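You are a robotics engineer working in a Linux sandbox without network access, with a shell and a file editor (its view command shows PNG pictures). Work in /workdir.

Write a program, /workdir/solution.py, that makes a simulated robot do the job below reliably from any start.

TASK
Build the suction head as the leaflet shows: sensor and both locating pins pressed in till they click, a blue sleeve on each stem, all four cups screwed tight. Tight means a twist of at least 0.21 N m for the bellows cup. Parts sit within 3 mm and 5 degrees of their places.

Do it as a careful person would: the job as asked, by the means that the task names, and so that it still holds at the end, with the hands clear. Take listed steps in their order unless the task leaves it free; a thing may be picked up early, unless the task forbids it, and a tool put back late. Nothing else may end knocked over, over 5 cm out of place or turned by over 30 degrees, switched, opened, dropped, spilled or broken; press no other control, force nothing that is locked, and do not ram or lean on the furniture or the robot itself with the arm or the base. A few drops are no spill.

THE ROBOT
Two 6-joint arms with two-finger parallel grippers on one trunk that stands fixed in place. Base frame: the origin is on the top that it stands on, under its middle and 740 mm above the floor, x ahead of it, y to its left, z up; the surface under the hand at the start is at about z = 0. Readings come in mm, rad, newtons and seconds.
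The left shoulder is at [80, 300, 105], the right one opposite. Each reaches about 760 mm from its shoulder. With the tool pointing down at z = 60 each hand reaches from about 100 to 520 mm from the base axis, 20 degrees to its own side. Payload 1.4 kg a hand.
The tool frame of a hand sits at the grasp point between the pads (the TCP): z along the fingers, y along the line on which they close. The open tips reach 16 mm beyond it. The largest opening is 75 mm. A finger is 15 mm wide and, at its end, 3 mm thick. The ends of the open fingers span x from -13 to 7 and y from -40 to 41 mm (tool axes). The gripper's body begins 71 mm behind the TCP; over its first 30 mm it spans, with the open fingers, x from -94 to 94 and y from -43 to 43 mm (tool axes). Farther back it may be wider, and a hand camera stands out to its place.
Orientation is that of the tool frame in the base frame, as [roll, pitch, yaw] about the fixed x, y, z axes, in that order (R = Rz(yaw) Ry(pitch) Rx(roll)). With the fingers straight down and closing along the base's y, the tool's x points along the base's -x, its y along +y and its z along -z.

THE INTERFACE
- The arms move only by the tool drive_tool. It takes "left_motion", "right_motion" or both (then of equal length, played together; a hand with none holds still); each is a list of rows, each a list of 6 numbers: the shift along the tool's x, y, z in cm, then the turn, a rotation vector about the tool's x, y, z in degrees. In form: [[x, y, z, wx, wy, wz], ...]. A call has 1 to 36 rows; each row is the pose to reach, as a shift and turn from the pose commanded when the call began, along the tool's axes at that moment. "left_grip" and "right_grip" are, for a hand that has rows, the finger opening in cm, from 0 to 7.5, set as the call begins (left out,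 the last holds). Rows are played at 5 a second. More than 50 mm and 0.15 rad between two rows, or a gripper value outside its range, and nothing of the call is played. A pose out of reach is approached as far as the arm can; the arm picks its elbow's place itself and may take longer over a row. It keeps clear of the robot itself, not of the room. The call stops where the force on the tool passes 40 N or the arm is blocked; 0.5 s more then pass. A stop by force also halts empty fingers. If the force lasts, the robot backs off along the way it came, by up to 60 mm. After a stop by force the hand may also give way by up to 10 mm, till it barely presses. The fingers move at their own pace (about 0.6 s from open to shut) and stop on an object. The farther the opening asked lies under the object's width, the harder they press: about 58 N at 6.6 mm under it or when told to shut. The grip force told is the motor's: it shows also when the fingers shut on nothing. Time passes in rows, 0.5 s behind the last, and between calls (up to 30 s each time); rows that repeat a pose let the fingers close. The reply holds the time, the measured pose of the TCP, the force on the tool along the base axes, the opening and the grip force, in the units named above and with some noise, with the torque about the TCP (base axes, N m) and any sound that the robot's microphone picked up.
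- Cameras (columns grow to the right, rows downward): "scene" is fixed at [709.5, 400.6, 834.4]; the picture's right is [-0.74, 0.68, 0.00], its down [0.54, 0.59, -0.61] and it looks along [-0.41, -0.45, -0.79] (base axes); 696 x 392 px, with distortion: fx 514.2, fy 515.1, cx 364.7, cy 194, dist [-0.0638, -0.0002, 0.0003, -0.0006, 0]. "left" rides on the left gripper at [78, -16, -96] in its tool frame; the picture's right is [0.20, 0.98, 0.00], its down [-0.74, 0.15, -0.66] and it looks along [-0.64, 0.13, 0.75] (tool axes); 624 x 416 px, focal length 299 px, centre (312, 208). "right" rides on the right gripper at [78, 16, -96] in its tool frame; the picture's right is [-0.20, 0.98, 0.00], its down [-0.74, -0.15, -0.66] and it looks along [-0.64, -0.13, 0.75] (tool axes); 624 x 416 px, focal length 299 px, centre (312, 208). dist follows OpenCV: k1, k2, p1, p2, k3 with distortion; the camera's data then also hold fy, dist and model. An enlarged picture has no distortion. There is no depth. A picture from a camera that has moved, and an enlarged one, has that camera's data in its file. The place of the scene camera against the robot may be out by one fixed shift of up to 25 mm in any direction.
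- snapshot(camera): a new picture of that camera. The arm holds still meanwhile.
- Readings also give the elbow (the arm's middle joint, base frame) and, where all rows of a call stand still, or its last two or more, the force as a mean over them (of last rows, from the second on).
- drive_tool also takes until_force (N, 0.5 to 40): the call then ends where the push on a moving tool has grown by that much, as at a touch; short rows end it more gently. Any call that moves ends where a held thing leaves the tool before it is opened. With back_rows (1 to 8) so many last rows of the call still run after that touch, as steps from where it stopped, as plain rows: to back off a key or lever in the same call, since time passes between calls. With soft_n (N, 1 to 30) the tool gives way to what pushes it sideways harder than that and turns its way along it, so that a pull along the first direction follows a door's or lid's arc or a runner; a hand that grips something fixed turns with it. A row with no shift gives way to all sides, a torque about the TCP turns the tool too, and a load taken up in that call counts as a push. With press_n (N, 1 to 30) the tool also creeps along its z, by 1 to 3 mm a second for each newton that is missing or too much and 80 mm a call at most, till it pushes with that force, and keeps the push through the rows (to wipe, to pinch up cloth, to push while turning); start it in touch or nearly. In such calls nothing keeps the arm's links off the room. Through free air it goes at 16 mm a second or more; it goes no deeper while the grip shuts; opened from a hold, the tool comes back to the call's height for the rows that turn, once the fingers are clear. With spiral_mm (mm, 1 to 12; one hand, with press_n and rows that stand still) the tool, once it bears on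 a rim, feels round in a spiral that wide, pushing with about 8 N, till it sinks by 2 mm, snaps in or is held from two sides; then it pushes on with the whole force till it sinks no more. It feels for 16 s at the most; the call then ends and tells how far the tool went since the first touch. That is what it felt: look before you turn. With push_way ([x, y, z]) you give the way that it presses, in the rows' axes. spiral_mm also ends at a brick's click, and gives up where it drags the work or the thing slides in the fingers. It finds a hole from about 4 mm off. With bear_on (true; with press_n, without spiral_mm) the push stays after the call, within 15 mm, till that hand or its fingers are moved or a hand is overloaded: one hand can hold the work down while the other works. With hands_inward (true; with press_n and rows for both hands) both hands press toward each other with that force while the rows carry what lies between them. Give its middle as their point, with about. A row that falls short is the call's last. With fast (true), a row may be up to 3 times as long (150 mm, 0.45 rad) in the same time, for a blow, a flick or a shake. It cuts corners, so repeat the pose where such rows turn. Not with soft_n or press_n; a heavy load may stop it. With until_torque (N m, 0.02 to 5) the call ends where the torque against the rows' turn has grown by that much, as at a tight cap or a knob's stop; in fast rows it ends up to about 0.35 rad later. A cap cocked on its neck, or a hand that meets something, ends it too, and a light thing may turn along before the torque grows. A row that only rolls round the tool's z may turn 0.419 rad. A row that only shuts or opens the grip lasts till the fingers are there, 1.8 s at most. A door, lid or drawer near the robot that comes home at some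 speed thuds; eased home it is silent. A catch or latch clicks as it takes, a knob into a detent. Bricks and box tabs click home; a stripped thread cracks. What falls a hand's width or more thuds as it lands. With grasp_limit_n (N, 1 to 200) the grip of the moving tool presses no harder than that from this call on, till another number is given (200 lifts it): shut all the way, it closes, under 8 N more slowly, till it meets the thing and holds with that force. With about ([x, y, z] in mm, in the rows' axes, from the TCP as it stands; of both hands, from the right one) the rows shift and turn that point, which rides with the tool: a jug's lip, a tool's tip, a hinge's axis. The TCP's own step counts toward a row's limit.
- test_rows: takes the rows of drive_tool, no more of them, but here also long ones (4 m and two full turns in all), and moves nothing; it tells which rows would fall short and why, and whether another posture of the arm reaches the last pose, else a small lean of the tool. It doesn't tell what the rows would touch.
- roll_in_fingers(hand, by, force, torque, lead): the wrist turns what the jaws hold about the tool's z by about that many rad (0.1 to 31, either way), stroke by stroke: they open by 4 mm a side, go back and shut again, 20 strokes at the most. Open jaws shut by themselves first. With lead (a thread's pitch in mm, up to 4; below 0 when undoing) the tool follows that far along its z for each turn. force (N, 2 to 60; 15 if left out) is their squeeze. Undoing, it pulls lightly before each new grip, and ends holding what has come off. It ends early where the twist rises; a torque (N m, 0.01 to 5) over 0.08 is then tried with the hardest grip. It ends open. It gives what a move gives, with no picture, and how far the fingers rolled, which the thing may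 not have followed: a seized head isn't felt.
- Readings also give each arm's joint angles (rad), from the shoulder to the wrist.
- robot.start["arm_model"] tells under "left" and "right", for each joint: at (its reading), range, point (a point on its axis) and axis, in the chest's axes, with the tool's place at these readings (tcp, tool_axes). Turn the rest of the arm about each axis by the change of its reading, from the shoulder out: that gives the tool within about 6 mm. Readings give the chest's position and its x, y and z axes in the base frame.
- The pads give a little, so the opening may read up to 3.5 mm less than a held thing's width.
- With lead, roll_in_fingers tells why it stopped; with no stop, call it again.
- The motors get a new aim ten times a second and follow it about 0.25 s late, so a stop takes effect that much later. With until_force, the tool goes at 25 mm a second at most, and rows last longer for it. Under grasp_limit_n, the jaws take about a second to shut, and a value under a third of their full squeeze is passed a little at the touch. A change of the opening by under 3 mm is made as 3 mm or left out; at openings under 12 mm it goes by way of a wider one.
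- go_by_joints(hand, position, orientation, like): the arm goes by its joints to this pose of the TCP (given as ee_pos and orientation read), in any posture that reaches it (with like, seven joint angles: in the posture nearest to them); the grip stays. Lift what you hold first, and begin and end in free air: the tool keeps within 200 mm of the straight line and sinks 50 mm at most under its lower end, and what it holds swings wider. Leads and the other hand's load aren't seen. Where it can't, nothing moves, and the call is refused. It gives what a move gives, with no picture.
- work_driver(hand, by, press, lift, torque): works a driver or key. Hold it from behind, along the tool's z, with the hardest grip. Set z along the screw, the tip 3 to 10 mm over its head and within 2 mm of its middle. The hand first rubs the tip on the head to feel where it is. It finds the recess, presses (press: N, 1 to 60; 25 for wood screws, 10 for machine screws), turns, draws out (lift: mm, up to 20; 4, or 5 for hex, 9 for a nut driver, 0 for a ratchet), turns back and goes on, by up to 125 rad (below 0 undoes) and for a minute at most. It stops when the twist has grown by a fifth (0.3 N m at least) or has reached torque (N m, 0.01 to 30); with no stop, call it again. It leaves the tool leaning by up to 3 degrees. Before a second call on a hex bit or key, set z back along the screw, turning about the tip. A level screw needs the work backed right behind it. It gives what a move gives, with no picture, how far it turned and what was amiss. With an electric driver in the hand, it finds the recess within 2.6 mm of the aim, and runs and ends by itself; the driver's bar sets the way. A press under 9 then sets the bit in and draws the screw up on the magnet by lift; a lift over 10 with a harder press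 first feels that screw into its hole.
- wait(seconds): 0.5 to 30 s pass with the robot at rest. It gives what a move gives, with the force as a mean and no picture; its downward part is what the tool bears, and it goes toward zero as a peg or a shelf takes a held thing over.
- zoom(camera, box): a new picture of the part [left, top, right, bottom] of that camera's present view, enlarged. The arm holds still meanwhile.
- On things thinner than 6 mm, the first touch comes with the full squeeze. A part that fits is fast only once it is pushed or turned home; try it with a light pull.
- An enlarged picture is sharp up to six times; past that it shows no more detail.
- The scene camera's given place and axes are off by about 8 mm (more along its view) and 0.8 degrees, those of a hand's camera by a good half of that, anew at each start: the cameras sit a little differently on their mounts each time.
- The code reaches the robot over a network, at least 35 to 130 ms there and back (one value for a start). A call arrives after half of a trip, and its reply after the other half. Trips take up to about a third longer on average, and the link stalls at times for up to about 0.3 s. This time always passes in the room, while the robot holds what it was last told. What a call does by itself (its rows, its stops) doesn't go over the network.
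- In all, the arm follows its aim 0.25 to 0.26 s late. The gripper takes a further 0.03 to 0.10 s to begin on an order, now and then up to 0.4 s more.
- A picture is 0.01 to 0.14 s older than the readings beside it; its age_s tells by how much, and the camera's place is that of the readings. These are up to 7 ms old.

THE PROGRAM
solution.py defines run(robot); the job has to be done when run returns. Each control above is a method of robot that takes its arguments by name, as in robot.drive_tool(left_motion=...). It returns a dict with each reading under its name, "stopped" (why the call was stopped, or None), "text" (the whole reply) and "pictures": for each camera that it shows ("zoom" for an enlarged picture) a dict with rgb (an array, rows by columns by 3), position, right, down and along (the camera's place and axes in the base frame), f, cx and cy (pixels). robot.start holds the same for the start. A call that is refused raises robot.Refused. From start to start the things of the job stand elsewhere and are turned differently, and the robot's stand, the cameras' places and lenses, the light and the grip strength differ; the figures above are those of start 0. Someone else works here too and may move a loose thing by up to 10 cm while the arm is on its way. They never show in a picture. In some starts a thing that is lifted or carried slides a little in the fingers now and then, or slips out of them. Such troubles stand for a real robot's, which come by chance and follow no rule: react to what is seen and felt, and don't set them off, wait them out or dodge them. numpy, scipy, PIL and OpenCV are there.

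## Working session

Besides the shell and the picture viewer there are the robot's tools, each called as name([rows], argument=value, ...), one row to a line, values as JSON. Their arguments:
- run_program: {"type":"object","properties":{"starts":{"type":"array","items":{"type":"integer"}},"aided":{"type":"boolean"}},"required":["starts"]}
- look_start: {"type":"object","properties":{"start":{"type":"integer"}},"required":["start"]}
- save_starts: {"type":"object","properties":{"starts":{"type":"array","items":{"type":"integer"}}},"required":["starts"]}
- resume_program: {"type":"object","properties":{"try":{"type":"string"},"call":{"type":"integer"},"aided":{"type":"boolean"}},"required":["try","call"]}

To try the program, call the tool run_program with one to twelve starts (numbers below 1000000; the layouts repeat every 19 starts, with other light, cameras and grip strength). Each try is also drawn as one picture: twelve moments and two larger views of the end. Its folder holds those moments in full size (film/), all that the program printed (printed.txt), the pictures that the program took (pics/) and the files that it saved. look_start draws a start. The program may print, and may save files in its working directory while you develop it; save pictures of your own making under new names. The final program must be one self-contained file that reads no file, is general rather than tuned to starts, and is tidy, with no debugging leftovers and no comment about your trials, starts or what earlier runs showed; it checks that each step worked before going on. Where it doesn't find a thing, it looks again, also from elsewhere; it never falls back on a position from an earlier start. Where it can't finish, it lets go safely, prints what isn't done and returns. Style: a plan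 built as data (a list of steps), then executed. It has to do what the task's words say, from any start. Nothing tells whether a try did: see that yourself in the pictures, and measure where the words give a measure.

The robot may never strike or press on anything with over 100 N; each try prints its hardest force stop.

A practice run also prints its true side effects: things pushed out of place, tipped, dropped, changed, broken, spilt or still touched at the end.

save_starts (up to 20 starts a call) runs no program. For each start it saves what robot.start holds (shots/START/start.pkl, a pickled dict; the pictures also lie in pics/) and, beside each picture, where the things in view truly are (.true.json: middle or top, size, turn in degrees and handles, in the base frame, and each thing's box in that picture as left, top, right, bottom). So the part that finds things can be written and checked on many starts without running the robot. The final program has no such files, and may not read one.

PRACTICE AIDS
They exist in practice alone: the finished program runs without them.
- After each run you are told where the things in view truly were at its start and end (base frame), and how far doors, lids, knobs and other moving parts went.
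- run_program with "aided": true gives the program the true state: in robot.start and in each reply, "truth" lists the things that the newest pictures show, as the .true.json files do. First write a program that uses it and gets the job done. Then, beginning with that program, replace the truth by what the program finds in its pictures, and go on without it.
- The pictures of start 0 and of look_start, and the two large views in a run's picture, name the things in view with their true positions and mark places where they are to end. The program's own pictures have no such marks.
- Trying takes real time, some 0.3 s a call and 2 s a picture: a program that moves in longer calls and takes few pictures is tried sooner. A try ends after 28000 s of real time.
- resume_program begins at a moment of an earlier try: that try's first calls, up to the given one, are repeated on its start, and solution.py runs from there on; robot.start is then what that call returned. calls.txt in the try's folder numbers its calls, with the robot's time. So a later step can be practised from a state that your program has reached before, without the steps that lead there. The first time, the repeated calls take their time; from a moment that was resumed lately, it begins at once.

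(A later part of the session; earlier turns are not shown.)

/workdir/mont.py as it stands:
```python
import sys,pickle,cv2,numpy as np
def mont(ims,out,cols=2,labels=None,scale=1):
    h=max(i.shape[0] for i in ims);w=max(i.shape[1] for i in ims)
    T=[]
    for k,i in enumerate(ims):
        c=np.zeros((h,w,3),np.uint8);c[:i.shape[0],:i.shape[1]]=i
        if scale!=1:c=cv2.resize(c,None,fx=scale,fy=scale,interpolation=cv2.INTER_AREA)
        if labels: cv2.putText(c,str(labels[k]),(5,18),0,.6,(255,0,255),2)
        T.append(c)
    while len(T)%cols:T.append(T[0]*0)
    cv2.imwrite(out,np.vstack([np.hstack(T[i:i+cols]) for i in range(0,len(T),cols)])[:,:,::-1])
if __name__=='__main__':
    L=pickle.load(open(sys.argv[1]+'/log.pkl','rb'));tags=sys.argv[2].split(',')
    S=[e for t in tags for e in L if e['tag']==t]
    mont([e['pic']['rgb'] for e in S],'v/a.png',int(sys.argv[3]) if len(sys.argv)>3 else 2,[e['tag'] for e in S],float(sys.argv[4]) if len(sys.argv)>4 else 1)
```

```bash
cd /workdir && cat src/h_work.py
```

```text
# ---------------------------------------------------------------- the robot at the bench

FLOOR = 62.0
LEANS = np.array([0, 10, 20, 28, 36, 43, -14]) * DEG
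GRIP_POINT = np.array([1.0, 0, 11.0])


def grip_for(kind, lean):
    """The pose in the tool's frame of a standing part that is taken with this lean."""
    axes = hand_axes(0, lean)
    return inverse(pose(UP * (kind.hold + 4 * abs(np.sin(lean))) - axes @ GRIP_POINT, axes))


def perch(swing):
    """A high, drawn-in posture from which the hand camera overlooks the bench."""
    return np.array([swing, -0.1, 1.75, 1.3, 0, 0])


class Cell:
    """Both arms and the bench: getting about, looking round and measuring."""

    def __init__(self, robot):
        self.robot, self.bench = robot, Bench()
        self.arms = [Arm(robot, hand) for hand in BASES]
        self.homes = {arm: perch(arm.read[0]) for arm in self.arms}
        self.scene_fault = np.eye(4)
        self.busy = None

    # -- getting about

    def obstacles(self, arm, without=None):
        found = self.bench.obstacles(without)
        for other in self.arms:
            if other is not arm:
                centres, radii = arm_balls(other.hand, self.homes[other], other.carried(OPEN))
                balls = np.c_[centres[0], radii] if other is self.busy else other.balls()
                found.balls = np.vstack([found.balls, balls[balls[:, 3] > 9]])
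        return found

    def load(self, arm):
        return arm.carried(max(arm.width, arm.opening), arm.held and arm.held.kind, arm.grip)

    def rise(self, arm, height=None):
        """Lifts the hand by the height, or until it and what it holds are over the things on the table."""
        if height is None:
            balls = self.load(arm)
            height = FLOOR + 12 - (apply(tool_of(arm.hand, arm.posture), balls[:, :3])[:, 2] - balls[:, 3]).min()
        heights = np.linspace(0, height, 2 + int(abs(height) / 8))[1:]
        while height > 1 and len(heights):
            path = arm.column(arm.tool, heights, straight=-8)
            if path is not None:
                return arm.follow(path, step=12)
            heights = heights[:-1]

    def go(self, arm, goal, opening=None):
        """Moves through free air."""
        if self.busy not in (None, arm):
            idle, self.busy = self.busy, None
            self.go(idle, self.homes[idle])
        self.busy = arm
        self.rise(arm)
        obstacles, balls = self.obstacles(arm), self.load(arm)
        if opening is not None and opening > arm.width:
            balls = np.vstack([balls, arm.carried(opening)])
        for wanted in (22, 10):
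            way = find_way(lambda q: obstacles.clearance(arm.hand, q, balls, FLOOR), arm.posture, goal, wanted)
            if way is not None:
                return arm.follow(way[1:], opening=opening)
        raise Setback(f"the {arm.hand} arm finds no free way")

    def perches(self, arm):
        ahead = bearing(self.bench.plate[:3, 3] - BASES[arm.hand])
        postures = [perch(np.clip(ahead + k * 0.62, -1.7, 1.7)) for k in (-2, -1, 0, 1, 2)]
        gaps = self.obstacles(arm).clearance(arm.hand, np.array(postures), self.load(arm), FLOOR)
        return [posture for posture, gap in zip(postures, gaps) if gap > 25] or [self.homes[arm]]

    # -- looking round

    def block_robot(self, view, arms, grow):
        view.block_balls(MAST, grow)
        for arm in self.arms:
            view.block(patch(38 + grow, 102 + grow, 0, 70) + BASES[arm.hand] * (1, 1, 0))
        for arm in arms:
            view.block_balls(arm.balls(), grow)

    def scene_view(self, picture=None):
        view = View(picture or self.robot.snapshot(camera="scene")["pictures"]["scene"])
        view.camera = view.told @ self.scene_fault
        self.block_robot(view, self.arms, 5)
        return view

    def hand_views(self, arm, *boxes):
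        views = arm.look(*boxes)
        for view in views:
            self.block_robot(view, [other for other in self.arms if other is not arm], 8)
        return views

    def survey_from_above(self):
        self.bench.survey(self.scene_view(), 7.0, wide=True)

    def survey_by_hand(self, arm, view):
        if arm.held:
            view.block(apply(arm.tool @ arm.grip, arm.held.kind.shape.hull() * 1.2))
        self.bench.survey(view, 5.0 if arm.sightings else 20.0)

    def search(self, is_found):
        """Looks over the bench from more and more places until the thing is found."""
        self.survey_from_above()
        for arm in sorted(self.arms, key=lambda a: a is not self.busy):
            for posture in self.perches(arm):
                if is_found():
                    return
                self.go(arm, posture)
                self.survey_from_above()
                self.survey_by_hand(arm, self.hand_views(arm)[0])

    def get_ready(self):
        """Finds the plate, calibrates the arm nearer to it and the scene camera, and surveys the bench."""
        view = self.scene_view(self.robot.start["pictures"]["scene"])
        for arm in self.arms * 2:
            if self.bench.find_plate(view, Colours(view)):
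                break
            arm.follow([self.homes[arm]])
            view = self.scene_view()
        else:
            raise Setback("the plate and the leaflet are not to be seen")
        main, other = sorted(self.arms, key=lambda arm: norm(self.bench.plate[:3, 3] - BASES[arm.hand]))
        guess = self.bench.plate
        self.go(other, self.homes[other])
        self.calibrate(main)
        self.bench.doubt = 0.0
        self.step_aside(main)
        self.calibrate_scene_camera(guess)
        self.survey_from_above()

    def step_aside(self, arm):
        """Perches the arm where it hides least of the plate and its surroundings from the scene camera."""
        def hidden(posture):
            view = View(self.robot.start["pictures"]["scene"])
            centres, radii = arm_balls(arm.hand, posture, arm.carried(OPEN))
            view.block_balls(np.c_[centres[0], radii], 10)
            return sum(view.read(view.blocked, apply(self.bench.plate, points)).mean()
                       for points in (patch(100, 65, 0, 20), patch(350, 180, -40, 35)))

        self.go(arm, min(self.perches(arm), key=hidden))

    def calibrate_scene_camera(self, guess):
        """Finds the scene camera's true pose from the plate, which it had shown at the guess."""
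        plate, whole = self.bench.plate, self.scene_view()
        pixels = whole.pixels(whole.local(apply(guess, PLATE.hull() * 1.25)))
        box = np.clip([*pixels.min(0), *pixels.max(0)], 0, np.tile(whole.size, 2)).astype(int).tolist()
        close = self.scene_view(self.robot.zoom(camera="scene", box=box)["pictures"]["zoom"])
        x = np.r_[(plate - guess)[:3, 3] @ whole.told[:3, :3], 0, 0, 0]
        self.scene_fault, spread = small_pose(x), np.array([14, 14, 14, 0.008, 0.008, 0.008])

        def place_of(y):
            return inverse(whole.told @ small_pose(y)) @ plate

        x = fit_edges([whole], PLATE, place_of, x, np.zeros(6), spread, (3, 3, 2)).x
        fit = fit_edges([close], PLATE, place_of, x, np.zeros(6), spread, (6, 4, 3, 2))
        log('scene', fit.x[:3], fit.x[3:] / DEG, fit.share)  #DEV
        if fit.share > 0.4:
            self.scene_fault = small_pose(fit.x)

    # -- measuring

    def calibration_postures(self, arm, count):
        """Postures that show the plate and differ from each other as much as they can."""
        centre, postures = self.bench.plate[:3, 3], []
        ahead = bearing(centre - BASES[arm.hand])
        for heading, lean, back, height in itertools.product(
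                ahead + np.arange(-90, 91, 30) * DEG, (0, 0.2, 0.4), (30, 90, 150, 220), (70, 105)):
            tool = pose(centre - turn("z", heading)[:, 0] * back + UP * height, hand_axes(heading, lean))
            seen, posture = unit(apply(inverse(tool @ arm.mount), centre)), arm.posture_for(tool)
            if posture is not None and abs(seen[0]) < 0.3 and -0.42 < seen[1] < -0.08:
                postures.append(posture)
        if not postures:
            raise Setback(f"the {arm.hand} hand cannot get a view of the plate")
        postures = np.array(postures)
        gaps = self.obstacles(arm).clearance(arm.hand, postures, arm.carried(OPEN), FLOOR)
        postures, chosen = postures[gaps >= min(15, np.median(gaps))], []
        away = -travel(postures, np.median(postures, 0))
        for _ in range(count):
            chosen.append(postures[away.argmax()])
            away = np.min([travel(postures, posture) for posture in chosen], 0)
        return chosen

    def calibrate(self, arm):
        """Shows the plate to the hand camera from several postures."""
        for posture in self.calibration_postures(arm, 12):
            self.go(arm, posture, OPEN)
            views = self.hand_views(arm)
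            if arm.mount_fits:
                self.sight_plate(arm, views, rough=len(arm.sightings) < 3)
            if len(arm.sightings) >= 5:
                return
        if len(arm.sightings) < 3:
            raise Setback(f"the {arm.hand} hand's camera does not make out the plate")

    def sight_plate(self, arm, views, rough=False):
        """The plate's pose as these views show it, or None. It also goes into the arm's calibration."""
        expected = inverse(views[0].camera) @ self.bench.plate
        screens = [(arm.held.kind.shape, inverse(self.bench.plate) @ arm.tool @ arm.grip)] if arm.held else []
        shape = Group([(PLATE, np.eye(4))] + self.bench.fixtures(), screens)
        x, spread = np.zeros(6), np.array([20, 20, 12, 0.05, 0.05, 0.06] if rough else [3, 3, 2, 0.01, 0.01, 0.01])

        def place_of(y):
            return expected @ small_pose(y)

        if rough:
            x = find_edges([views[0].coarse(views[0].orange(), 3)], PLATE, place_of, x, spread,
                           grid((45, 3), (45, 3), (14, 7), 0, 0, (0.12, 0.04)), (5, 4, 3, 2)).x
            fit = fit_edges(views[:1], shape, place_of, x, np.zeros(6), spread, (6, 4, 3, 2))
        else:
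            fit = find_edges(views[:1], shape, place_of, x, spread, grid((6, 1), (6, 1), (3, 3), 0, 0, 0), (4, 3, 2), keep=2)
        fit = fit_edges(views, shape, place_of, fit.x, np.zeros(6), spread, (2, 1.5))
        log('  plate', fit.x[:3], fit.x[3:] / DEG, fit.share, fit.count, show=(views, shape, fit))  #DEV
        if fit.share < (0.7 if rough else 0.5) or fit.count < 60:
            return None
        seen = views[0].camera @ fit.place
        if not arm.held or len(arm.sightings) < 14:
            arm.sightings.append((arm.read, fit.place))
            alone = not any(other.sightings for other in self.arms if other is not arm)
            found = arm.calibrate(self.bench.plate, (30, 30, 0.1) if alone else (0.5, 0.5, 0.002))
            self.bench.plate = found if alone else self.bench.plate
            for view in views:
                view.camera = arm.tool @ arm.mount
            seen = views[0].camera @ fit.place
        return seen

    def sight_part(self, arm, part):
        """Measures where a loose part stands; tells whether it was made out."""
        shape, bench = part.kind.shape, self.bench
        views = self.hand_views(arm, arm.box_round(apply(part.place, shape.hull()), 12 + 2 * part.doubt))
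        back, reach = inverse(views[0].camera), 4 + 2.5 * part.doubt
        if part.slot is not None:
            group = Group([(HOLDER, np.eye(4))] + [(p.kind.shape, pose((p.slot, 0, -HOLDER_DEPTH)))
                                                   for p in bench.parts if p.slot is not None],
                          [(PLATE, inverse(bench.holder) @ bench.plate)])
            fit = find_edges(views[:1], group, lambda x: back @ bench.holder @ flat_pose(x[0], x[1], x[3], x[2]),
                             np.zeros(4), np.array([reach, reach, 2, 0.08]),
                             grid((reach, 1), (reach, 1), (3, 3), (0.012 * part.doubt, 0.02)),
                             shows=lambda points: apply(views[0].camera, points)[:, 2] > 0)
            log('  holder', fit.x, fit.share, fit.count, show=(views, group, fit))  #DEV
            if fit.share < 0.4:
                return self.lost_sight(arm, views[0])
            bench.set_holder(views[0].camera @ fit.place, 2.0)
            reach = 2.0
        low = HOLDER_TOP + 1 if part.slot is not None else -9
        fit = find_edges(views, shape, lambda x: back @ shifted(part.place, x[:3]), np.zeros(3),
                         np.array([reach, reach, 1.5]), grid((reach, 0.6), (reach, 0.6), (2, 2)),
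                         shows=lambda points: apply(views[0].camera, points)[:, 2] > low)
        log('  part', part.kind.name, part.place[:3, 3], fit.x, fit.share, fit.count, show=(views, shape, fit))  #DEV
        if fit.share < 0.5:
            return self.lost_sight(arm, views[0])
        part.place, part.doubt = views[0].camera @ fit.place, 1.0
        self.survey_by_hand(arm, views[0])
        return True

    def lost_sight(self, arm, view):
        self.survey_by_hand(arm, view)
        return False

    def sight_grip(self, arm, views):
        """Measures how the part sits in the fingers."""
        def shows(points):
            x, y, z = apply(arm.mount, points).T
            return (np.abs(y) < arm.width / 2 - 1.5) | (z > Fingers.TIP + 2) | (z < -8)

        shape, hold = arm.held.kind.shape, pose(UP * arm.held.kind.hold)
        hidden = [view.blocked for view in views]
        for view in views:
            view.blocked = np.zeros_like(view.blocked)
        fit = find_edges(views[::-1], shape, lambda x: inverse(arm.mount) @ arm.grip @ hold @ small_pose(np.r_[x, 0]) @ inverse(hold),
                         np.zeros(5), np.array([3, 0.4, 3, 0.008, 0.05]),
                         grid((7, 0.5), 0, (8, 0.5), 0, (0.12, 0.03)), shows=shows)
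        for view, blocked in zip(views, hidden):
            view.blocked = blocked
        log('  grip', fit.x[:3], fit.x[3:] / DEG, fit.share, fit.count, show=(views, shape, fit))  #DEV
        if fit.share < 0.45:
            return False
        arm.grip = arm.mount @ fit.place
        return True
```

```bash
cd /workdir && cat src/i_job.py src/k_run.py; cat build.py devtail.py dv.py
```

```text
# ---------------------------------------------------------------- taking and fitting parts

HOVER = 3.0


@dataclass
class Grasp:
    cost: float
    arm: Arm
    part: Part
    grip: np.ndarray
    heading: float
    opening: float

    def tool(self):
        return flat_pose(*self.part.place[:2, 3], self.heading, self.part.place[2, 3]) @ inverse(self.grip)


def strain(gap, posture):
    """How awkward a posture is that keeps this gap."""
    return 12 / max(gap, 0.5) + 10 * max(0.15 - leeway(posture), 0) + 0.15 * abs(posture[5])


class Job(Cell):
    """The steps of the work."""

    def headings(self, arm, position, step=12):
        return bearing(position - BASES[arm.hand]) + np.arange(-120, 121, step) * DEG

    def best_grasp(self, arm, part, lean, obstacles):
        """The easiest way to take the part with this lean, or None."""
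        options, grip = [], grip_for(part.kind, lean)
        for heading in self.headings(arm, part.place[:3, 3]):
            grasp = Grasp(0.0, arm, part, grip, heading, 0.0)
            path = arm.column(grasp.tool(), (0, 15, 35, 60, 85), straight=15)
            for play in (14, 8) if path is not None else ():
                gap = obstacles.clearance(arm.hand, np.array(path), arm.carried(part.kind.width + play)).min()
                if gap > 2:
                    cost = strain(gap, path[0]) + 6 / play + 3 * abs(lean)
                    options.append(Grasp(cost, arm, part, grip, heading, part.kind.width + play))
        return min(options, key=lambda grasp: grasp.cost, default=None)

    def seat_strains(self, arm, step, grip, headings):
        """How awkward it is at each heading to fit a part held thus; infinite where it can't be done."""
        kind, obstacles = step.kind, self.obstacles(arm, step.seat)
        position, balls = apply(self.bench.plate, (*step.seat, kind.home)), arm.carried(kind.width + 9)
        rise, strains = kind.mouth - kind.home + HOVER + 6, []
        for heading in headings:
            tool = pose(position, turn("z", heading)) @ inverse(grip)
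            path = arm.column(tool, (0, rise, rise + 25), straight=rise)
            gap = -1 if path is None else obstacles.clearance(arm.hand, np.array(path), balls[balls[:, 3] > 2.5]).min()
            strains.append(strain(gap, path[1]) if gap > 3 else np.inf)
        return np.array(strains)

    def best_heading(self, arm, step, grip):
        """The cost of fitting a part held thus, the heading to do it at, and how far the hand can turn from it."""
        headings = self.headings(arm, apply(self.bench.plate, (*step.seat, 0)), 8)[::-1]
        strains = self.seat_strains(arm, step, grip, headings)
        if step.kind is not CUPS:
            return strains.min(), headings[strains.argmin()], 0.0
        spans = [(first, last) for first, last in itertools.combinations(range(len(headings)), 2)
                 if 4 <= last - first <= 18]
        costs = [strains[first:last + 1].max() + 30 / (last - first) for first, last in spans]
        first, last = spans[int(np.argmin(costs))]
        return min(costs), headings[first], headings[first] - headings[last]

    def choose(self, step):
        """The best grasp on a part for the step, and whether the part can go straight to its seat."""
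        options = []
        for arm in self.arms:
            parts = [part for part in self.bench.parts
                     if part.kind is step.kind and norm((part.middle - BASES[arm.hand])[:2]) < 700]
            for lean in LEANS if parts else ():
                fitting = self.best_heading(arm, step, grip_for(step.kind, lean))[0]
                if step.kind in (SLEEVES, CUPS):
                    fitting = fitting if abs(lean) < 21 * DEG else np.inf
                    direct, fitting = fitting < 20, min(fitting + 6 * abs(lean), 20)
                else:
                    direct = True
                for part in parts if fitting < np.inf else ():
                    grasp = self.best_grasp(arm, part, lean, self.obstacles(arm, part))
                    if grasp is not None:
                        cost = grasp.cost + fitting + 3 * part.failures + 4 * (not arm.sightings)
                        options.append((cost, grasp, direct))
        return min(options, key=lambda option: option[0], default=(None, None, None))[1:]

    # -- taking

    def take(self, grasp):
        """Measures the part from above, comes down round it, and lifts it."""
        arm, part = grasp.arm, grasp.part
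        if not arm.sightings:
            self.calibrate(arm)
        lean = np.arcsin(-grasp.grip[0, 2])
        height = FLOOR + 14 - grasp.tool()[2, 3] + Fingers.TIP
        over = arm.column(grasp.tool(), [max(height, 45)], straight=15)
        self.go(arm, over[0], grasp.opening)
        if not self.sight_part(arm, part) and not (part in self.bench.parts and self.sight_part(arm, part)):
            raise Setback(f"the {part.kind.name} is not where it was")
        for _ in range(3):
            grasp = self.check_grasp(grasp, lean)
            self.come_round(grasp)
            if not self.sight_part(arm, part):
                raise Setback(f"the {part.kind.name} is no longer between the fingers")
            if norm((grasp.tool() - arm.tool)[:3, 3]) < 1.6:
                break
        arm.set_fingers(0)
        log('  closed', arm.width, arm.force)  #DEV
        if abs(arm.width + 1.4 - part.kind.width) > 2:
            arm.set_fingers(grasp.opening)
            raise Setback(f"the fingers did not close on the {part.kind.name}")
        grip = inverse(arm.tool) @ flat_pose(*part.place[:2, 3], grasp.heading, part.place[2, 3])
        arm.held, arm.grip = part, shifted(grip, (0, -apply(grip, UP * part.kind.hold)[1], 0))
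        self.bench.parts.remove(part)
        self.rise(arm)

    def check_grasp(self, grasp, lean):
        """The grasp if it is still free now that the part has been measured, else the best one now."""
        arm, obstacles = grasp.arm, self.obstacles(grasp.arm, grasp.part)
        path = arm.column(grasp.tool(), (0, 15, 35, 60), straight=15)
        if path is None or obstacles.clearance(arm.hand, np.array(path), arm.carried(grasp.opening)).min() < 1:
            raise Setback(f"the {grasp.part.kind.name} cannot be taken this way")
        return grasp

    def come_round(self, grasp):
        arm, tool = grasp.arm, grasp.tool()
        height = (arm.tool - tool)[2, 3]
        if height > 20:
            path = arm.column(tool, np.linspace(height, 12, 2 + int(height / 10)), straight=15)
            if path is None:
                raise Setback("a pose is out of reach")
            arm.follow(path[:1], step=6)
            arm.follow(path[1:], step=10)
        arm.ease_onto(tool)

    # -- fitting

    def measure_at_seat(self, arm, step):
        """The pose of the seat's mouth, with the part's pose in the fingers measured afresh."""
        mouth = pose((*step.seat, step.kind.mouth))
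        points = np.vstack([apply(arm.tool @ arm.grip, step.kind.shape.hull()),
                            apply(self.bench.plate, patch(10, 10, 0, 20) + (*step.seat, 0))])
        views = self.hand_views(arm, arm.box_round(points))
        if not self.sight_grip(arm, views):
            raise Setback(f"the {step.kind.name} is not made out in the fingers")
        plate = self.sight_plate(arm, views)
        if plate is None:
            raise Setback("the plate is not made out")
        return plate @ mouth

    def line_up(self, arm, step):
        """Brings the held part to just over its seat; returns the pose of the seat's mouth."""
        cost, heading, _ = self.best_heading(arm, step, arm.grip)
        if cost == np.inf:
            raise Setback(f"the {step.kind.name} cannot be fitted as it is held")
        position = apply(self.bench.plate, (*step.seat, step.kind.mouth + HOVER))
        over = arm.column(pose(position, turn("z", heading)) @ inverse(arm.grip), [25], straight=6)
        self.go(arm, over[0])
        for attempt in range(6):
            mouth = self.measure_at_seat(arm, step)
            foot = inverse(mouth) @ arm.tool @ arm.grip
            log('  foot', foot[:3, 3], foot[:2, 2] / DEG)  #DEV
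            if foot[2, 3] < HOVER + 2 and norm(foot[:2, 3]) < 0.35 + 0.1 * attempt and norm(foot[:2, 2]) < 1.2 * DEG:
                break
            yaw = heading - bearing(mouth[:, 0])
            arm.ease_onto(mouth @ flat_pose(0, 0, yaw, HOVER) @ inverse(arm.grip))
            log('  landed', (inverse(mouth) @ arm.tool @ arm.grip)[:3, 3])  #DEV
        return mouth

    def depth(self, arm, mouth):
        return -(inverse(mouth) @ arm.tool @ arm.grip)[2, 3]

    def lower(self, arm, mouth, depth, force=0.0):
        """Leads the part's foot so deep under the mouth, and bears on it with a force."""
        way = depth - self.depth(arm, mouth)
        path = [arm.posture_for(shifted(arm.tool, -mouth[:3, 2] * part)) for part in np.linspace(0, way, 2 + int(abs(way) / 6))[1:]]
        if any(posture is None for posture in path):
            raise Setback("a pose is out of reach")
        arm.follow(path, step=3, push=arm.lead_for(arm.grip[:3, 3], -mouth[:3, 2] * force))
        log('  lowered', depth, force, (inverse(mouth) @ arm.tool @ arm.grip)[:3, 3], (inverse(mouth) @ arm.tool @ arm.grip)[:2, 2] / DEG, arm.force, arm.heard)  #DEV

    def let_go(self, arm):
        arm.follow([arm.posture])
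        arm.set_fingers(arm.held.kind.width + 9)
        arm.held = arm.grip = None

    def enter(self, arm, step):
        """Lines the part up and lowers it until its foot is in the seat."""
        for _ in range(5):
            mouth = self.line_up(arm, step)
            self.lower(arm, mouth, 5.0, force=1.0)
            if self.depth(arm, mouth) > 2.5:
                return mouth
            self.lower(arm, mouth, -8.0)
            arm.follow([arm.posture])
        raise Setback(f"the {step.kind.name} does not enter its seat")

    def press_in(self, arm, step):
        mouth = self.enter(arm, step)
        for force in (2, 6, 10, 15, 20, 25, 30):
            self.lower(arm, mouth, -step.kind.home, force)
            if "snap" in arm.heard or "click" in arm.heard:
                return
        raise Setback(f"the {step.kind.name} does not click")

    def slide_on(self, arm, step):
        mouth = self.enter(arm, step)
        self.lower(arm, mouth, step.kind.mouth - 3)
        self.lower(arm, mouth, step.kind.mouth, 1.0)

    def screw_on(self, arm, step):
        mouth = self.line_up(arm, step)
        _, heading, span = self.best_heading(arm, step, arm.grip)
        self.lower(arm, mouth, 3.0, force=2.0)
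        for stroke in range(12):
            for k in range(1, 5):
                foot = inverse(mouth) @ arm.tool @ arm.grip
                yaw = bearing(foot[:, 0])
                path = [arm.posture_for(mouth @ flat_pose(0, 0, a, foot[2, 3]) @ inverse(arm.grip)) for a in np.linspace(yaw, heading - bearing(mouth[:, 0]) - span * k / 4, 5)[1:]]
                arm.follow(path, step=24, push=arm.lead_for(arm.grip[:3, 3], -mouth[:3, 2] * 3))
                foot = inverse(mouth) @ arm.tool @ arm.grip
                log('  turn', stroke, foot[:3, 3], foot[:2, 2] / DEG, wrapped(bearing(foot[:, 0]) - (heading - bearing(mouth[:, 0]) - span * k / 4)) / DEG, arm.force, arm.torque, arm.heard)  #DEV
                if abs(arm.torque[2]) > 0.25:
                    return
            z = foot[2, 3]
            arm.follow([arm.posture])
            arm.set_fingers(39)
            arm.follow([arm.posture_for(mouth @ flat_pose(0, 0, heading - bearing(mouth[:, 0]) - a, z) @ inverse(arm.grip)) for a in np.linspace(span, 0, 12)[1:]])
            arm.ease_onto(mouth @ flat_pose(0, 0, heading - bearing(mouth[:, 0]), z) @ inverse(arm.grip))
            arm.set_fingers(0)

    def do(self, step):
        grasp, direct = self.choose(step)
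        if grasp is None:
            self.search(lambda: self.choose(step)[0] is not None)
            grasp, direct = self.choose(step)
        log(step.kind.name, step.seat, grasp.arm.hand, grasp.part.place[:3, 3], 'lean', np.arcsin(-grasp.grip[0, 2]) / DEG, 'heading', grasp.heading / DEG, direct)  #DEV
        self.take(grasp)
        step.fix(self, grasp.arm, step)
        self.let_go(grasp.arm)
        self.bench.built.append((step.kind, step.seat))
        self.rise(grasp.arm, step.kind.shape.height + 4)


# ---------------------------------------------------------------- the plan

@dataclass(frozen=True)
class Step:
    kind: Kind
    seat: tuple
    fix: object


PLAN = ([Step(SENSORS, (0, 0), Job.press_in)]
        + [Step(PINS, (0, y), Job.press_in) for y in (-42, 42)]
        + [Step(SLEEVES, seat, Job.slide_on) for seat in STEM_PLACES]
        + [Step(CUPS, seat, Job.screw_on) for seat in STEM_PLACES])


def run(robot):
    job = Job(robot)
    job.get_ready()
    log('plate', job.bench.plate[:3, 3], bearing(job.bench.plate[:, 0]) / DEG, [a.faults * np.repeat([1000, 1, 1000], [6, 3, 3]) for a in job.arms if a.sightings], [(p.kind.name[:3], *p.place[:2, 3].astype(int).tolist()) for p in job.bench.parts])  #DEV
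    for step in PLAN[:8]:
        job.do(step)
import glob,sys
src=''.join(open(f).read() for f in sorted(glob.glob('/workdir/src/*.py')))
if sys.argv[1:]==['final']: src=''.join(l for l in src.splitlines(True) if '#DEV' not in l)
else: src+=open('/workdir/devtail.py').read()+''.join(open(f).read() for f in sys.argv[1:])
open('/workdir/solution.py','w').write(src)

import time,pickle,traceback
np.set_printoptions(precision=2, suppress=True, linewidth=200)
LOG=[];SHOWN=[0];QUIET=[False];CALLS=[0]
def log(*a,show=None):
    s=' '.join(f'{x:.2f}' if isinstance(x,(float,np.floating)) else str(x) for x in a)
    if show is not None:
        views,shape,fit=show;SHOWN[0]+=1;s+=f' #{SHOWN[0]}';ims=[]
        for v in views:
            im=cv2.resize((255*(v.rgb/255.)**.7).astype(np.uint8),None,fx=1.5,fy=1.5,interpolation=cv2.INTER_CUBIC)
            P,T=shape.edges(inverse(fit.place)[:3,3]);px,n,ok=v.outline(fit.place,P,T)
            for u,k in zip((px+.5)*1.5-.5,ok):
                if abs(u).max()<5000: cv2.circle(im,(int(u[0]*16),int(u[1]*16)),8,(0,255,0) if k else (255,0,0),-1,cv2.LINE_AA,4)
            ims.append(im)
        cv2.imwrite(f'f{SHOWN[0]:03}.jpg',np.hstack(ims)[...,::-1],[1,85])
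    LOG.append(f'[{CALLS[0]}] '+s)
    if not QUIET[0] or not s.startswith(' '): print(s)
class Spy:
    def __init__(s,r): s.r=r;s.start=r.start;s.Refused=r.Refused;s.rec=[]
    def __getattr__(s,n):
        def f(**k):
            CALLS[0]+=1;o=getattr(s.r,n)(**k);s.rec.append((n,k,o));return o
        return f
def spied(main):
    def run(robot):
        spy=Spy(robot);t0=time.process_time()
        try: main(spy)
        except Exception: print(traceback.format_exc()[-900:]);LOG.append(traceback.format_exc())
        print('cpu',round(time.process_time()-t0),'calls',CALLS[0])
        open('log.txt','w').write('\n'.join(LOG));pickle.dump((robot.start,spy.rec),open('rec.pkl','wb'))
    return run
run=spied(run)
```

View /workdir/start0/pics/000_scene.png

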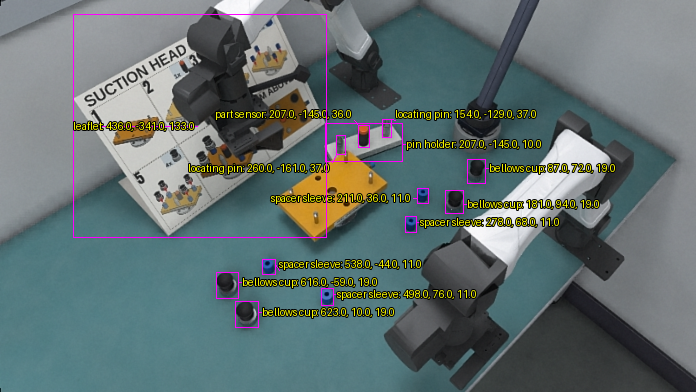

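```bash
cd /workdir && ls runs runs/010 | head -60; ls runs/010/film; cat runs/010/log.txt | cut -c1-170 | head -120; cat dev.py; cat t3.py
```

```text
runs:
002_start7
003_start1
004_start1
005_start9
006_start1
007_start1
007_start17
007_start4
007_start7
009_start1
010_start1
import glob,pickle,json,sys
for f in sorted(glob.glob('/workdir/src/*.py')): exec(compile(open(f).read(),f,'exec'),globals())
from mont import mont
def log(*a,show=None): pass
np.set_printoptions(precision=2, suppress=True, linewidth=200)
def load(run): return {e['tag']:e for e in pickle.load(open(f'/workdir/runs/{run}/log.pkl','rb'))}
def overlay(view,items,sc=2,gamma=.7,crop=None):
    im=cv2.resize((255*(view.rgb/255.)**gamma).astype(np.uint8),None,fx=sc,fy=sc,interpolation=cv2.INTER_CUBIC);allp=[]
    for shape,place in items:
        P,T=shape.edges(inverse(place)[:3,3]);px,n,ok=view.outline(place,P,T);allp.append(px[ok])
        for u,k in zip((px+.5)*sc-.5,ok):
            if abs(u).max()<5000: cv2.circle(im,(int(u[0]*16),int(u[1]*16)),10,(0,255,0) if k else (255,0,0),-1,cv2.LINE_AA,4)
    if crop:
        a=np.vstack(allp);c=((a.min(0)+a.max(0))/2*sc).astype(int) if len(a) else np.array([0,0]);im=cv2.getRectSubPix(im,(crop,crop),(float(c[0]),float(c[1])))
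    return im
def tp(r,h): return pose(r[h+'_ee_pos'],Rotation.from_euler('xyz',r[h+'_orientation']).as_matrix())
def block(v,M,w):
    for hl in Fingers(w).hulls(): v.block(apply(v.camera@inverse(M),hl),2*v.f/299)
def dimfit(items,D,make,free,iters=4,sc=.7):
    # items: dicts views, place_of, x, prior, spread, shows ; make(D)->shape ; finite differences need equal point counts, so use curve distance
    from scipy.spatial import cKDTree
    D=np.array(D,float);free=list(free)
    for it in range(iters):
        H=np.zeros((len(free),)*2);g=np.zeros(len(free));shares=[]
        for I in items:
            mk=I.get('make',make)
            f=fit_edges(I['views'],mk(D),I['place_of'],I['x'],I['prior'],I['spread'],(4,3,2) if it<2 else (2.5,2),I.get('shows'));I['x']=f.x;I['fit']=f;shares.append(f.share)
            eye=inverse(f.place)[:3,3];P,T=mk(D).edges(eye)
            if I.get('shows'): k=I['shows'](apply(f.place,P));P,T=P[k],T[k]
            dP=[]
            for j in free:
                D2=D.copy();D2[j]+=1e-3;Q,_=mk(D2).edges(eye);d,i=cKDTree(Q).query(P);dP.append(np.where(d[:,None]<.01,(Q[i]-P)/1e-3,0))
            A=[];b=[];w=[]
            for v in I['views']:
                px,n,ok=v.outline(f.place,P,T)
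                if not ok.any():continue
                gap,st=v.nearest_edges(px[ok],n[ok],(4 if it<2 else 2)*(1.5 if v.f>400 else 1))
                Jx=np.einsum('ni,nik->nk',n[ok],jacobian(lambda y:v.pixels(apply(I['place_of'](y),P[ok])),f.x)[1])
                Jd=np.stack([((v.pixels(apply(f.place,P[ok]+1e-3*d[ok]))-px[ok])*n[ok]).sum(1)/1e-3 for d in dP],1)
                A.append(np.c_[Jd,Jx]);b.append(gap);w.append(st**2/(st**2+9)/(1+(gap/(sc*(3 if it<2 else 1.3)))**2)**2/.36)
            A,b,w=np.vstack(A),np.concatenate(b),np.concatenate(w);n=len(free)
            HH=A.T@(w[:,None]*A);gg=A.T@(w*b);S=np.diag(1/np.square(I['spread']));HH[n:,n:]+=S;gg[n:]+=S@(I['prior']-f.x)
            K=HH[:n,n:]@np.linalg.inv(HH[n:,n:]);H+=HH[:n,:n]-K@HH[n:,:n];g+=gg[:n]-K@gg[n:]
        D[free]+=np.linalg.solve(H+np.eye(len(free)),g)
    print('dims',D,'sd',np.sqrt(np.diag(np.linalg.inv(H+np.eye(len(free))))),'shares',np.round(shares,2));return D
from dev import *
from maps import things
import time,types
Step=lambda k,s:types.SimpleNamespace(kind=k,seat=s)
PLAN=[Step(SENSORS,(0,0)),Step(PINS,(0,-42)),Step(PINS,(0,42))]+[Step(k,s) for k in(SLEEVES,CUPS) for s in STEM_PLACES]
for s in [int(a) for a in sys.argv[1:]] or range(19):
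    d=pickle.load(open(f'shots/{s}/start.pkl','rb'));J=Job(types.SimpleNamespace(start=d));B=J.bench
    v=J.scene_view(d['pictures']['scene']);B.find_plate(v,Colours(v));T={(t['name'],tuple(np.round(np.array(t['centre'])/8))):t for t in things(s)+things(s+19)}.values();B.doubt=0
    for t in T:
        k={'spacer sleeve':SLEEVES,'bellows cup':CUPS}.get(t['name'])
        if k and all(norm(p.place[:2,3]-t['centre'][:2])>15 for p in B.parts):B.parts.append(Part(k,flat_pose(*t['centre'][:2]),1))
    pins=[np.array(t['centre']) for t in T if t['name']=='locating pin'];sen=[np.array(t['centre']) for t in T if t['name']=='part sensor'][0]
    B.set_holder(flat_pose(*sen[:2],bearing(pins[0]-sen),20),1)
    v=J.scene_view(d['pictures']['scene']);c=Colours(v);B.block_plate(v);e=[t for t in T if t['name']=='leaflet']
    if e: sh=np.r_[np.array(e[0]['centre'][:2])-B.leaflet[:2,3],0];B.leaflet=shifted(B.leaflet,sh);B.plate=shifted(B.plate,sh*.8)
    for a in J.arms:a.read=J.homes[a]
    main=min(J.arms,key=lambda a:norm(B.plate[:3,3]-BASES[a.hand]));main.sightings=[1];o=[];t0=time.time()
    for st in PLAN:
        g,direct=J.choose(st)
        if g is None:o.append('NONE')
        else:
            c,h,sp=J.best_heading(g.arm,st,g.grip if direct else grip_for(st.kind,0)) if direct else J.best_heading(main,st,grip_for(st.kind,0))
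            o.append(f"{g.arm.hand[0]}{np.arcsin(-g.grip[0,2])/DEG:.0f}{'' if direct else '*'}:{g.cost:.0f}/{c:.0f}"+(f'({sp/DEG:.0f})' if sp else ''));B.parts.remove(g.part)
        B.built.append((st.kind,st.seat))
    print(s,' '.join(o),f'{time.time()-t0:.0f}s')ls: cannot access 'runs/010': No such file or directory
ls: cannot access 'runs/010/film': No such file or directory
cat: runs/010/log.txt: No such file or directory
```

```bash
cd /workdir && ls runs/010_start1 | grep -v '^f[0-9]' ; ls runs/010_start1/film; cut -c1-150 runs/010_start1/log.txt | head -110; cat mont.py; cat maps.py
```

```text
calls.txt
film
film.png
log.txt
pics
printed.txt
rec.pkl
solution.py
00_0s.png
01_32s.png
02_38s.png
03_62s.png
04_88s.png
05_115s.png
06_140s.png
07_177s.png
08_221s.png
09_275s.png
10_324s.png
11_399s.png
[4]   plate [-2.23  7.95 -2.56] [-2.34 -1.73  1.22] 0.91 490 #1
[6]   plate [ 0.93 -1.39  1.63] [-0.41 -0.27  0.12] 0.91 456 #2
[9]   plate [-1.41  0.2  -0.17] [-0.01  0.19  0.07] 0.86 422 #3
[11]   plate [ 0.8   0.61 -0.31] [-0.09  0.14 -0.3 ] 0.88 347 #4
[13]   plate [ 1.14 -0.42  0.28] [-0.11 -0.31  0.11] 0.92 461 #5
[16] scene [-7.19 -8.24  4.52] [-0.33 -0.86 -1.05] 0.96
[17] plate [ 327.92 -286.83   58.  ] -89.24 [array([ -0.  ,  -4.83,   1.  , -43.17,  28.87, -15.11,   0.49,  -0.4 ,  -2.15,   1.43,  -5.58,   0.85])] 
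[17] sensor (0, 0) right [ 413.92 -410.83    8.  ] lean -0.00 heading -17.39 True
[20]   holder [-1.2   1.69  0.72  0.01] 0.83 400 #6
[20]   part sensor [ 411.94 -411.45    8.72] [ 0.91 -0.3  -1.41] 0.92 169 #7
[26]   holder [ 0.78 -0.   -0.02  0.  ] 0.78 359 #8
[26]   part sensor [ 412.17 -410.7     8.7 ] [ 0.73 -0.07 -0.73] 0.71 131 #9
[30]   holder [ 0.04  0.04  0.04 -0.  ] 0.78 362 #10
[30]   part sensor [ 412.15 -410.65    8.74] [ 0.74 -0.13 -0.8 ] 0.72 133 #11
[34]   holder [-0.09  0.13 -0.14  0.  ] 0.77 352 #12
[34]   part sensor [ 412.   -410.69    8.61] [ 0.44 -0.02 -0.39] 0.77 142 #13
[35]   closed 22.70 [ 0.3 -0.4  0.5]
[39]   grip [-0.32 -0.11  0.24] [-0.04  0.38] 0.67 133 #14
[39]   plate [-0.15 -0.7   0.32] [-0.01 -0.04  0.07] 0.89 520 #15
[39]   foot [ 0.36  0.75 29.84] [-0.17 -0.06]
[41]   landed [0.46 0.58 3.63]
[43]   grip [-0.08  0.02  0.07] [ 0.16 -0.2 ] 0.69 137 #16
[43]   plate [-0.08 -0.65 -0.22] [ 0.06  0.12 -0.12] 0.88 414 #17
[43]   foot [0.6  0.48 3.95] [ 0.14 -0.27]
[45]   landed [ 0.11 -0.31  2.99]
[47]   grip [ 0.16 -0.04 -0.21] [0.04 0.22] 0.68 136 #18
[47]   plate [-0.91 -0.46  0.07] [-0.02  0.09  0.08] 0.90 418 #19
[47]   foot [ 1.09 -0.37  2.42] [-0.3   0.32]
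[49]   landed [0.13 0.15 3.21]
[51]   grip [-0.07  0.04  0.11] [ 0.04 -0.11] 0.68 136 #20
[51]   plate [-0.7  -0.43 -0.07] [0.   0.1  0.08] 0.88 411 #21
[51]   foot [-0.03 -0.1   3.25] [0.14 0.1 ]
[52]   lowered 5.00 1.00 [-0.04 -0.03 -6.86] [0.12 0.04] [ 0.8 -0.2  1. ] 
[53]   lowered 12 2 [ -0.23   0.77 -11.44] [ 0.13 -0.08] [ 1.7 -0.3  5.4] 
[54]   lowered 12 6 [ -0.34   0.87 -11.64] [ 0.13 -0.08] [-1.1  0.2  7.5] 
[55]   lowered 12 10 [ -0.23   0.87 -11.84] [ 0.13 -0.08] [ 0.   1.  12.1] 
[56]   lowered 12 15 [  0.58   1.08 -12.94] [ 0.18 -0.08] [ 0.5  0.2 15.1] : snap
[59] locating pin (0, -42) right [ 395.78 -463.25    8.61] lean -0.00 heading -25.93 True
[62]   holder [-2.29 -0.56 -0.   -0.  ] 0.83 321 #22
[62]   part locating pin [ 395.43 -465.54    8.6 ] [0.07 0.06 0.23] 0.74 138 #23
[68]   holder [ 1.83  0.43 -0.52  0.01] 0.78 262 #24
[68]   part locating pin [ 395.94 -463.78    8.08] [-0.14  0.07  0.53] 0.74 109 #25
[72]   holder [-0.25 -0.18  0.06  0.  ] 0.80 267 #26
[72]   part locating pin [ 396.11 -464.1     8.14] [-0.27  0.27  0.57] 0.70 104 #27
[73]   closed 16.80 [ 0.9 -0.8 -0.3]
[79]   grip [ 0.13 -0.15  0.1 ] [-0.21 -0.17] 0.84 118 #28
[79]   plate [ 0.26  0.76 -0.13] [ 0.06 -0.15 -0.17] 0.80 421 #29
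[79]   foot [ 0.61 -2.58 29.59] [ 0.26 -0.04]
[81]   landed [0.32 0.13 5.41]
[83]   grip [-0.12  0.01  0.14] [0.04 0.06] 0.84 119 #30
[83]   plate [-0.91  0.44  0.01] [0.04 0.07 0.09] 0.83 352 #31
[83]   foot [ 2.22 -0.8   5.28] [-0.35 -0.44]
[85]   landed [0.55 0.47 6.04]
[87]   grip [ 0.04 -0.   -0.07] [0.01 0.02] 0.82 116 #32
[87]   plate [ 0.23  0.12 -0.1 ] [ 0.01  0.07 -0.07] 0.84 359 #33
[87]   foot [ 0.81 -0.76  5.93] [ 0.12 -0.75]
[89]   landed [0.26 0.64 5.17]
[91]   grip [ 0.06 -0.01 -0.06] [0.04 0.03] 0.80 112 #34
[91]   plate [-0.5   0.21  0.  ] [0.02 0.05 0.08] 0.83 359 #35
[91]   foot [ 1.59 -0.68  5.  ] [ 0.01 -0.93]
[93]   landed [-0.56  0.25  3.82]
[95]   grip [-0.14  0.03  0.13] [0.05 0.  ] 0.82 116 #36
[95]   plate [-0.28 -0.09  0.14] [0.03 0.04 0.05] 0.83 353 #37
[95]   foot [ 0.62 -0.93  3.74] [-0.03 -0.23]
[97]   landed [-0.59  0.64  5.69]
[99]   grip [ 0.08 -0.02 -0.07] [ 0.01 -0.03] 0.84 117 #38
[99]   plate [ 0.63  0.36 -0.12] [ 0.01  0.   -0.13] 0.83 352 #39
[99]   foot [-0.51 -0.96  5.59] [ 0.32 -1.  ]
[101]   landed [1.1  0.12 6.89]
[102]   lowered 5.00 1.00 [ 0.13 -1.11 -0.51] [ 0.13 -0.41] [-1.2  0.7  8.7] 
[103]   lowered -8.00 0.00 [ 0.41 -2.77  7.43] [-0.04 -0.24] [-0.9  0.  -1.6] 
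[108]   grip [ 0.17 -0.03 -0.21] [0.03 0.03] 0.82 117 #40
[108]   plate [0.17 0.09 0.2 ] [ 0.02 -0.11 -0.1 ] 0.81 415 #41
[108]   foot [ 0.86 -2.57 24.41] [-0.05  0.99]
[110]   landed [ 1.1  -0.08  2.71]
[112]   grip [-0.19  0.05  0.13] [0.09 0.16] 0.81 115 #42
[112]   plate [0.17 0.04 0.18] [-0.01  0.05 -0.14] 0.83 345 #43
[112]   foot [ 1.91 -1.07  2.94] [-0.48  0.02]
[114]   landed [0.24 0.19 3.55]
[116]   grip [-0.08  0.    0.17] [-0.02 -0.14] 0.80 113 #44
[116]   plate [ 0.5   0.23 -0.07] [-0.01 -0.   -0.12] 0.83 349 #45
[116]   foot [ 0.79 -1.12  3.86] [ 0.19 -0.11]
[118]   landed [-0.85 -0.15  5.23]
[120]   grip [ 0.13 -0.02 -0.17] [-0.01  0.03] 0.83 118 #46
[120]   plate [-0.16  0.01  0.09] [ 0.01 -0.01  0.03] 0.83 359 #47
[120]   foot [ 0.44 -1.23  4.8 ] [ 0.27 -0.5 ]
[122]   landed [0.46 1.   5.4 ]
[124]   grip [-0.02  0.01  0.03] [ 0.01 -0.01] 0.83 118 #48
[124]   plate [-0.38 -0.01 -0.12] [0.03 0.01 0.06] 0.84 361 #49
[124]   foot [ 1.46 -0.41  5.23] [ 0.01 -0.64]
[126]   landed [ 1.42 -0.69  3.24]
[128]   grip [-0.06  0.01  0.01] [0.01 0.08] 0.83 118 #50
[128]   plate [ 0.74  0.14 -0.05] [-0.02  0.02 -0.22] 0.82 343 #51
[128]   foot [ 1.32 -1.89  2.99] [-0.15 -0.03]
[130]   landed [-0.03  2.03  5.75]
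[131]   lowered 5.00 1.00 [-1.69  1.14 -4.07] [ 0.44 -0.56] [ 0.  -0.3  4.8] 
[132]   lowered 12 2 [-2.16  0.86 -7.45] [ 0.52 -0.58] [-0.9  0.9  8.8] 
[133]   lowered 12 6 [-1.87  0.7  -8.55] [ 0.56 -0.62] [-1.   0.6 11.6] 
[134]   lowered 12 10 [ -2.47  -0.48 -12.95] [ 0.5  -0.04] [-0.4  1.2 12.2] : snap
[137] locating pin (0, 42) right [ 428.07 -358.85    8.14] lean -0.00 heading -57.08 True
[141]   holder [-0.8  -0.78  0.21 -0.01] 0.77 250 #52
[141]   part locating pin [ 429.28 -360.05    8.35] [ 0.02  0.03 -0.04] 0.76 112 #53
[147]   holder [ 1.46  0.39 -0.1   0.01] 0.79 204 #54
[147]   part locating pin [ 428.99 -358.42    8.25] [-0.01  0.04 -0.15] 0.83 119 #55
[151]   holder [ 0.29 -0.11 -0.18 -0.  ] 0.80 213 #56
[151]   part locating pin [ 429.22 -358.19    8.08] [ 0.04 -0.02  0.11] 0.83 119 #57
[155]   holder [-0.53 -0.23  0.21 -0.  ] 0.83 226 #58
[155]   part locating pin [ 429.37 -358.79    8.29] [-0.03  0.09  0.14] 0.86 128 #59
[156]   closed 16.80 [-1.2 -0.4  1.3]
[161]   grip [-1.48  0.03  0.51] [ 0.11 -0.73] 0.85 122 #60
import sys,pickle,cv2,numpy as np
def mont(ims,out,cols=2,labels=None,scale=1):
    h=max(i.shape[0] for i in ims);w=max(i.shape[1] for i in ims)
    T=[]
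    for k,i in enumerate(ims):
        c=np.zeros((h,w,3),np.uint8);c[:i.shape[0],:i.shape[1]]=i
        if scale!=1:c=cv2.resize(c,None,fx=scale,fy=scale,interpolation=cv2.INTER_AREA)
        if labels: cv2.putText(c,str(labels[k]),(5,18),0,.6,(255,0,255),2)
        T.append(c)
    while len(T)%cols:T.append(T[0]*0)
    cv2.imwrite(out,np.vstack([np.hstack(T[i:i+cols]) for i in range(0,len(T),cols)])[:,:,::-1])
if __name__=='__main__':
    L=pickle.load(open(sys.argv[1]+'/log.pkl','rb'));tags=sys.argv[2].split(',')
    S=[e for t in tags for e in L if e['tag']==t]
    mont([e['pic']['rgb'] for e in S],'v/a.png',int(sys.argv[3]) if len(sys.argv)>3 else 2,[e['tag'] for e in S],float(sys.argv[4]) if len(sys.argv)>4 else 1)
import pickle,json,numpy as np,cv2
def things(s):
    out={}
    for c in ('scene','left','right'):
        for x in json.load(open(f'shots/{s}/pics/000_{c}.true.json'))['things']:
            out[(x['name'],tuple(x['centre']))]=x
    return list(out.values())
def back(p,uv,z):
    K=np.array([[p['f'],0,p['cx']],[0,p.get('fy',p['f']),p['cy']],[0,0,1]])
    n=cv2.undistortPoints(np.array(uv,float).reshape(-1,1,2),K,np.array(p.get('dist',np.zeros(5)),float)).reshape(-1,2)
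    d=n[:,:1]*p['right']+n[:,1:]*p['down']+p['along']
    return p['position']+d*((z-p['position'][2])/d[:,2:])
if __name__=='__main__':
  ims=[]
  for s in range(19):
    d=pickle.load(open(f'shots/{s}/start.pkl','rb'))
    im=np.full((400,400,3),255,np.uint8)
    sc=0.3
    P=lambda x,y:(int(200-y*sc),int(330-x*sc))
    for sy in (300,-300):
        cv2.circle(im,P(60,sy),12,(0,0,0),-1); cv2.circle(im,P(60,sy),int(500*sc),(200,200,200),1)
    cv2.circle(im,P(0,0),10,(90,90,90),-1)
    for x in things(s):
        c=x['centre'];n=x['name']
        if n in('leaflet','pin holder'):
            a=np.radians(x['yaw']);R=np.array([[np.cos(a),-np.sin(a)],[np.sin(a),np.cos(a)]])
            pts=[P(*(c[:2]+R@np.array([i*x['size'][0]/2,j*x['size'][1]/2]))) for i,j in((1,1),(1,-1),(-1,-1),(-1,1))]
            cv2.polylines(im,[np.array(pts)],True,(0,128,0),1)
        else:
            col={'spacer sleeve':(255,0,0),'bellows cup':(0,0,0),'locating pin':(128,128,128),'part sensor':(0,100,255)}[n]
            cv2.circle(im,P(*c[:2]),int(x['size'][0]/2*sc)+1,col,-1)
    p=d['pictures']['scene'];h=cv2.cvtColor(p['rgb'],cv2.COLOR_RGB2HSV)
    m=((h[...,0]>12)&(h[...,0]<28)&(h[...,1]>170)&(h[...,2]>120)).astype(np.uint8)
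    n,l,st,_=cv2.connectedComponentsWithStats(m);k=1+np.argmax(st[1:,4])
    w=back(p,np.argwhere(l==k)[:,::-1],60)
    r=cv2.minAreaRect(w[:,:2].astype(np.float32));print(s,np.round(r[0]),np.round(r[1]),round(r[2]),len(things(s)))
    cv2.polylines(im,[np.array([P(*q) for q in cv2.boxPoints(r)])],True,(0,180,255),2)
    for hnd in('left','right'):
        cv2.drawMarker(im,P(*d[hnd+'_ee_pos'][:2]),(0,0,255))
    cv2.putText(im,str(s),(10,30),0,1,(0,0,255),2);cv2.rectangle(im,(0,0),(399,399),(0,0,0))
    ims.append(im)
  ims.append(ims[0]*0)
  cv2.imwrite('v/maps.png',np.vstack([np.hstack(ims[i:i+5]) for i in range(0,20,5)]))
```

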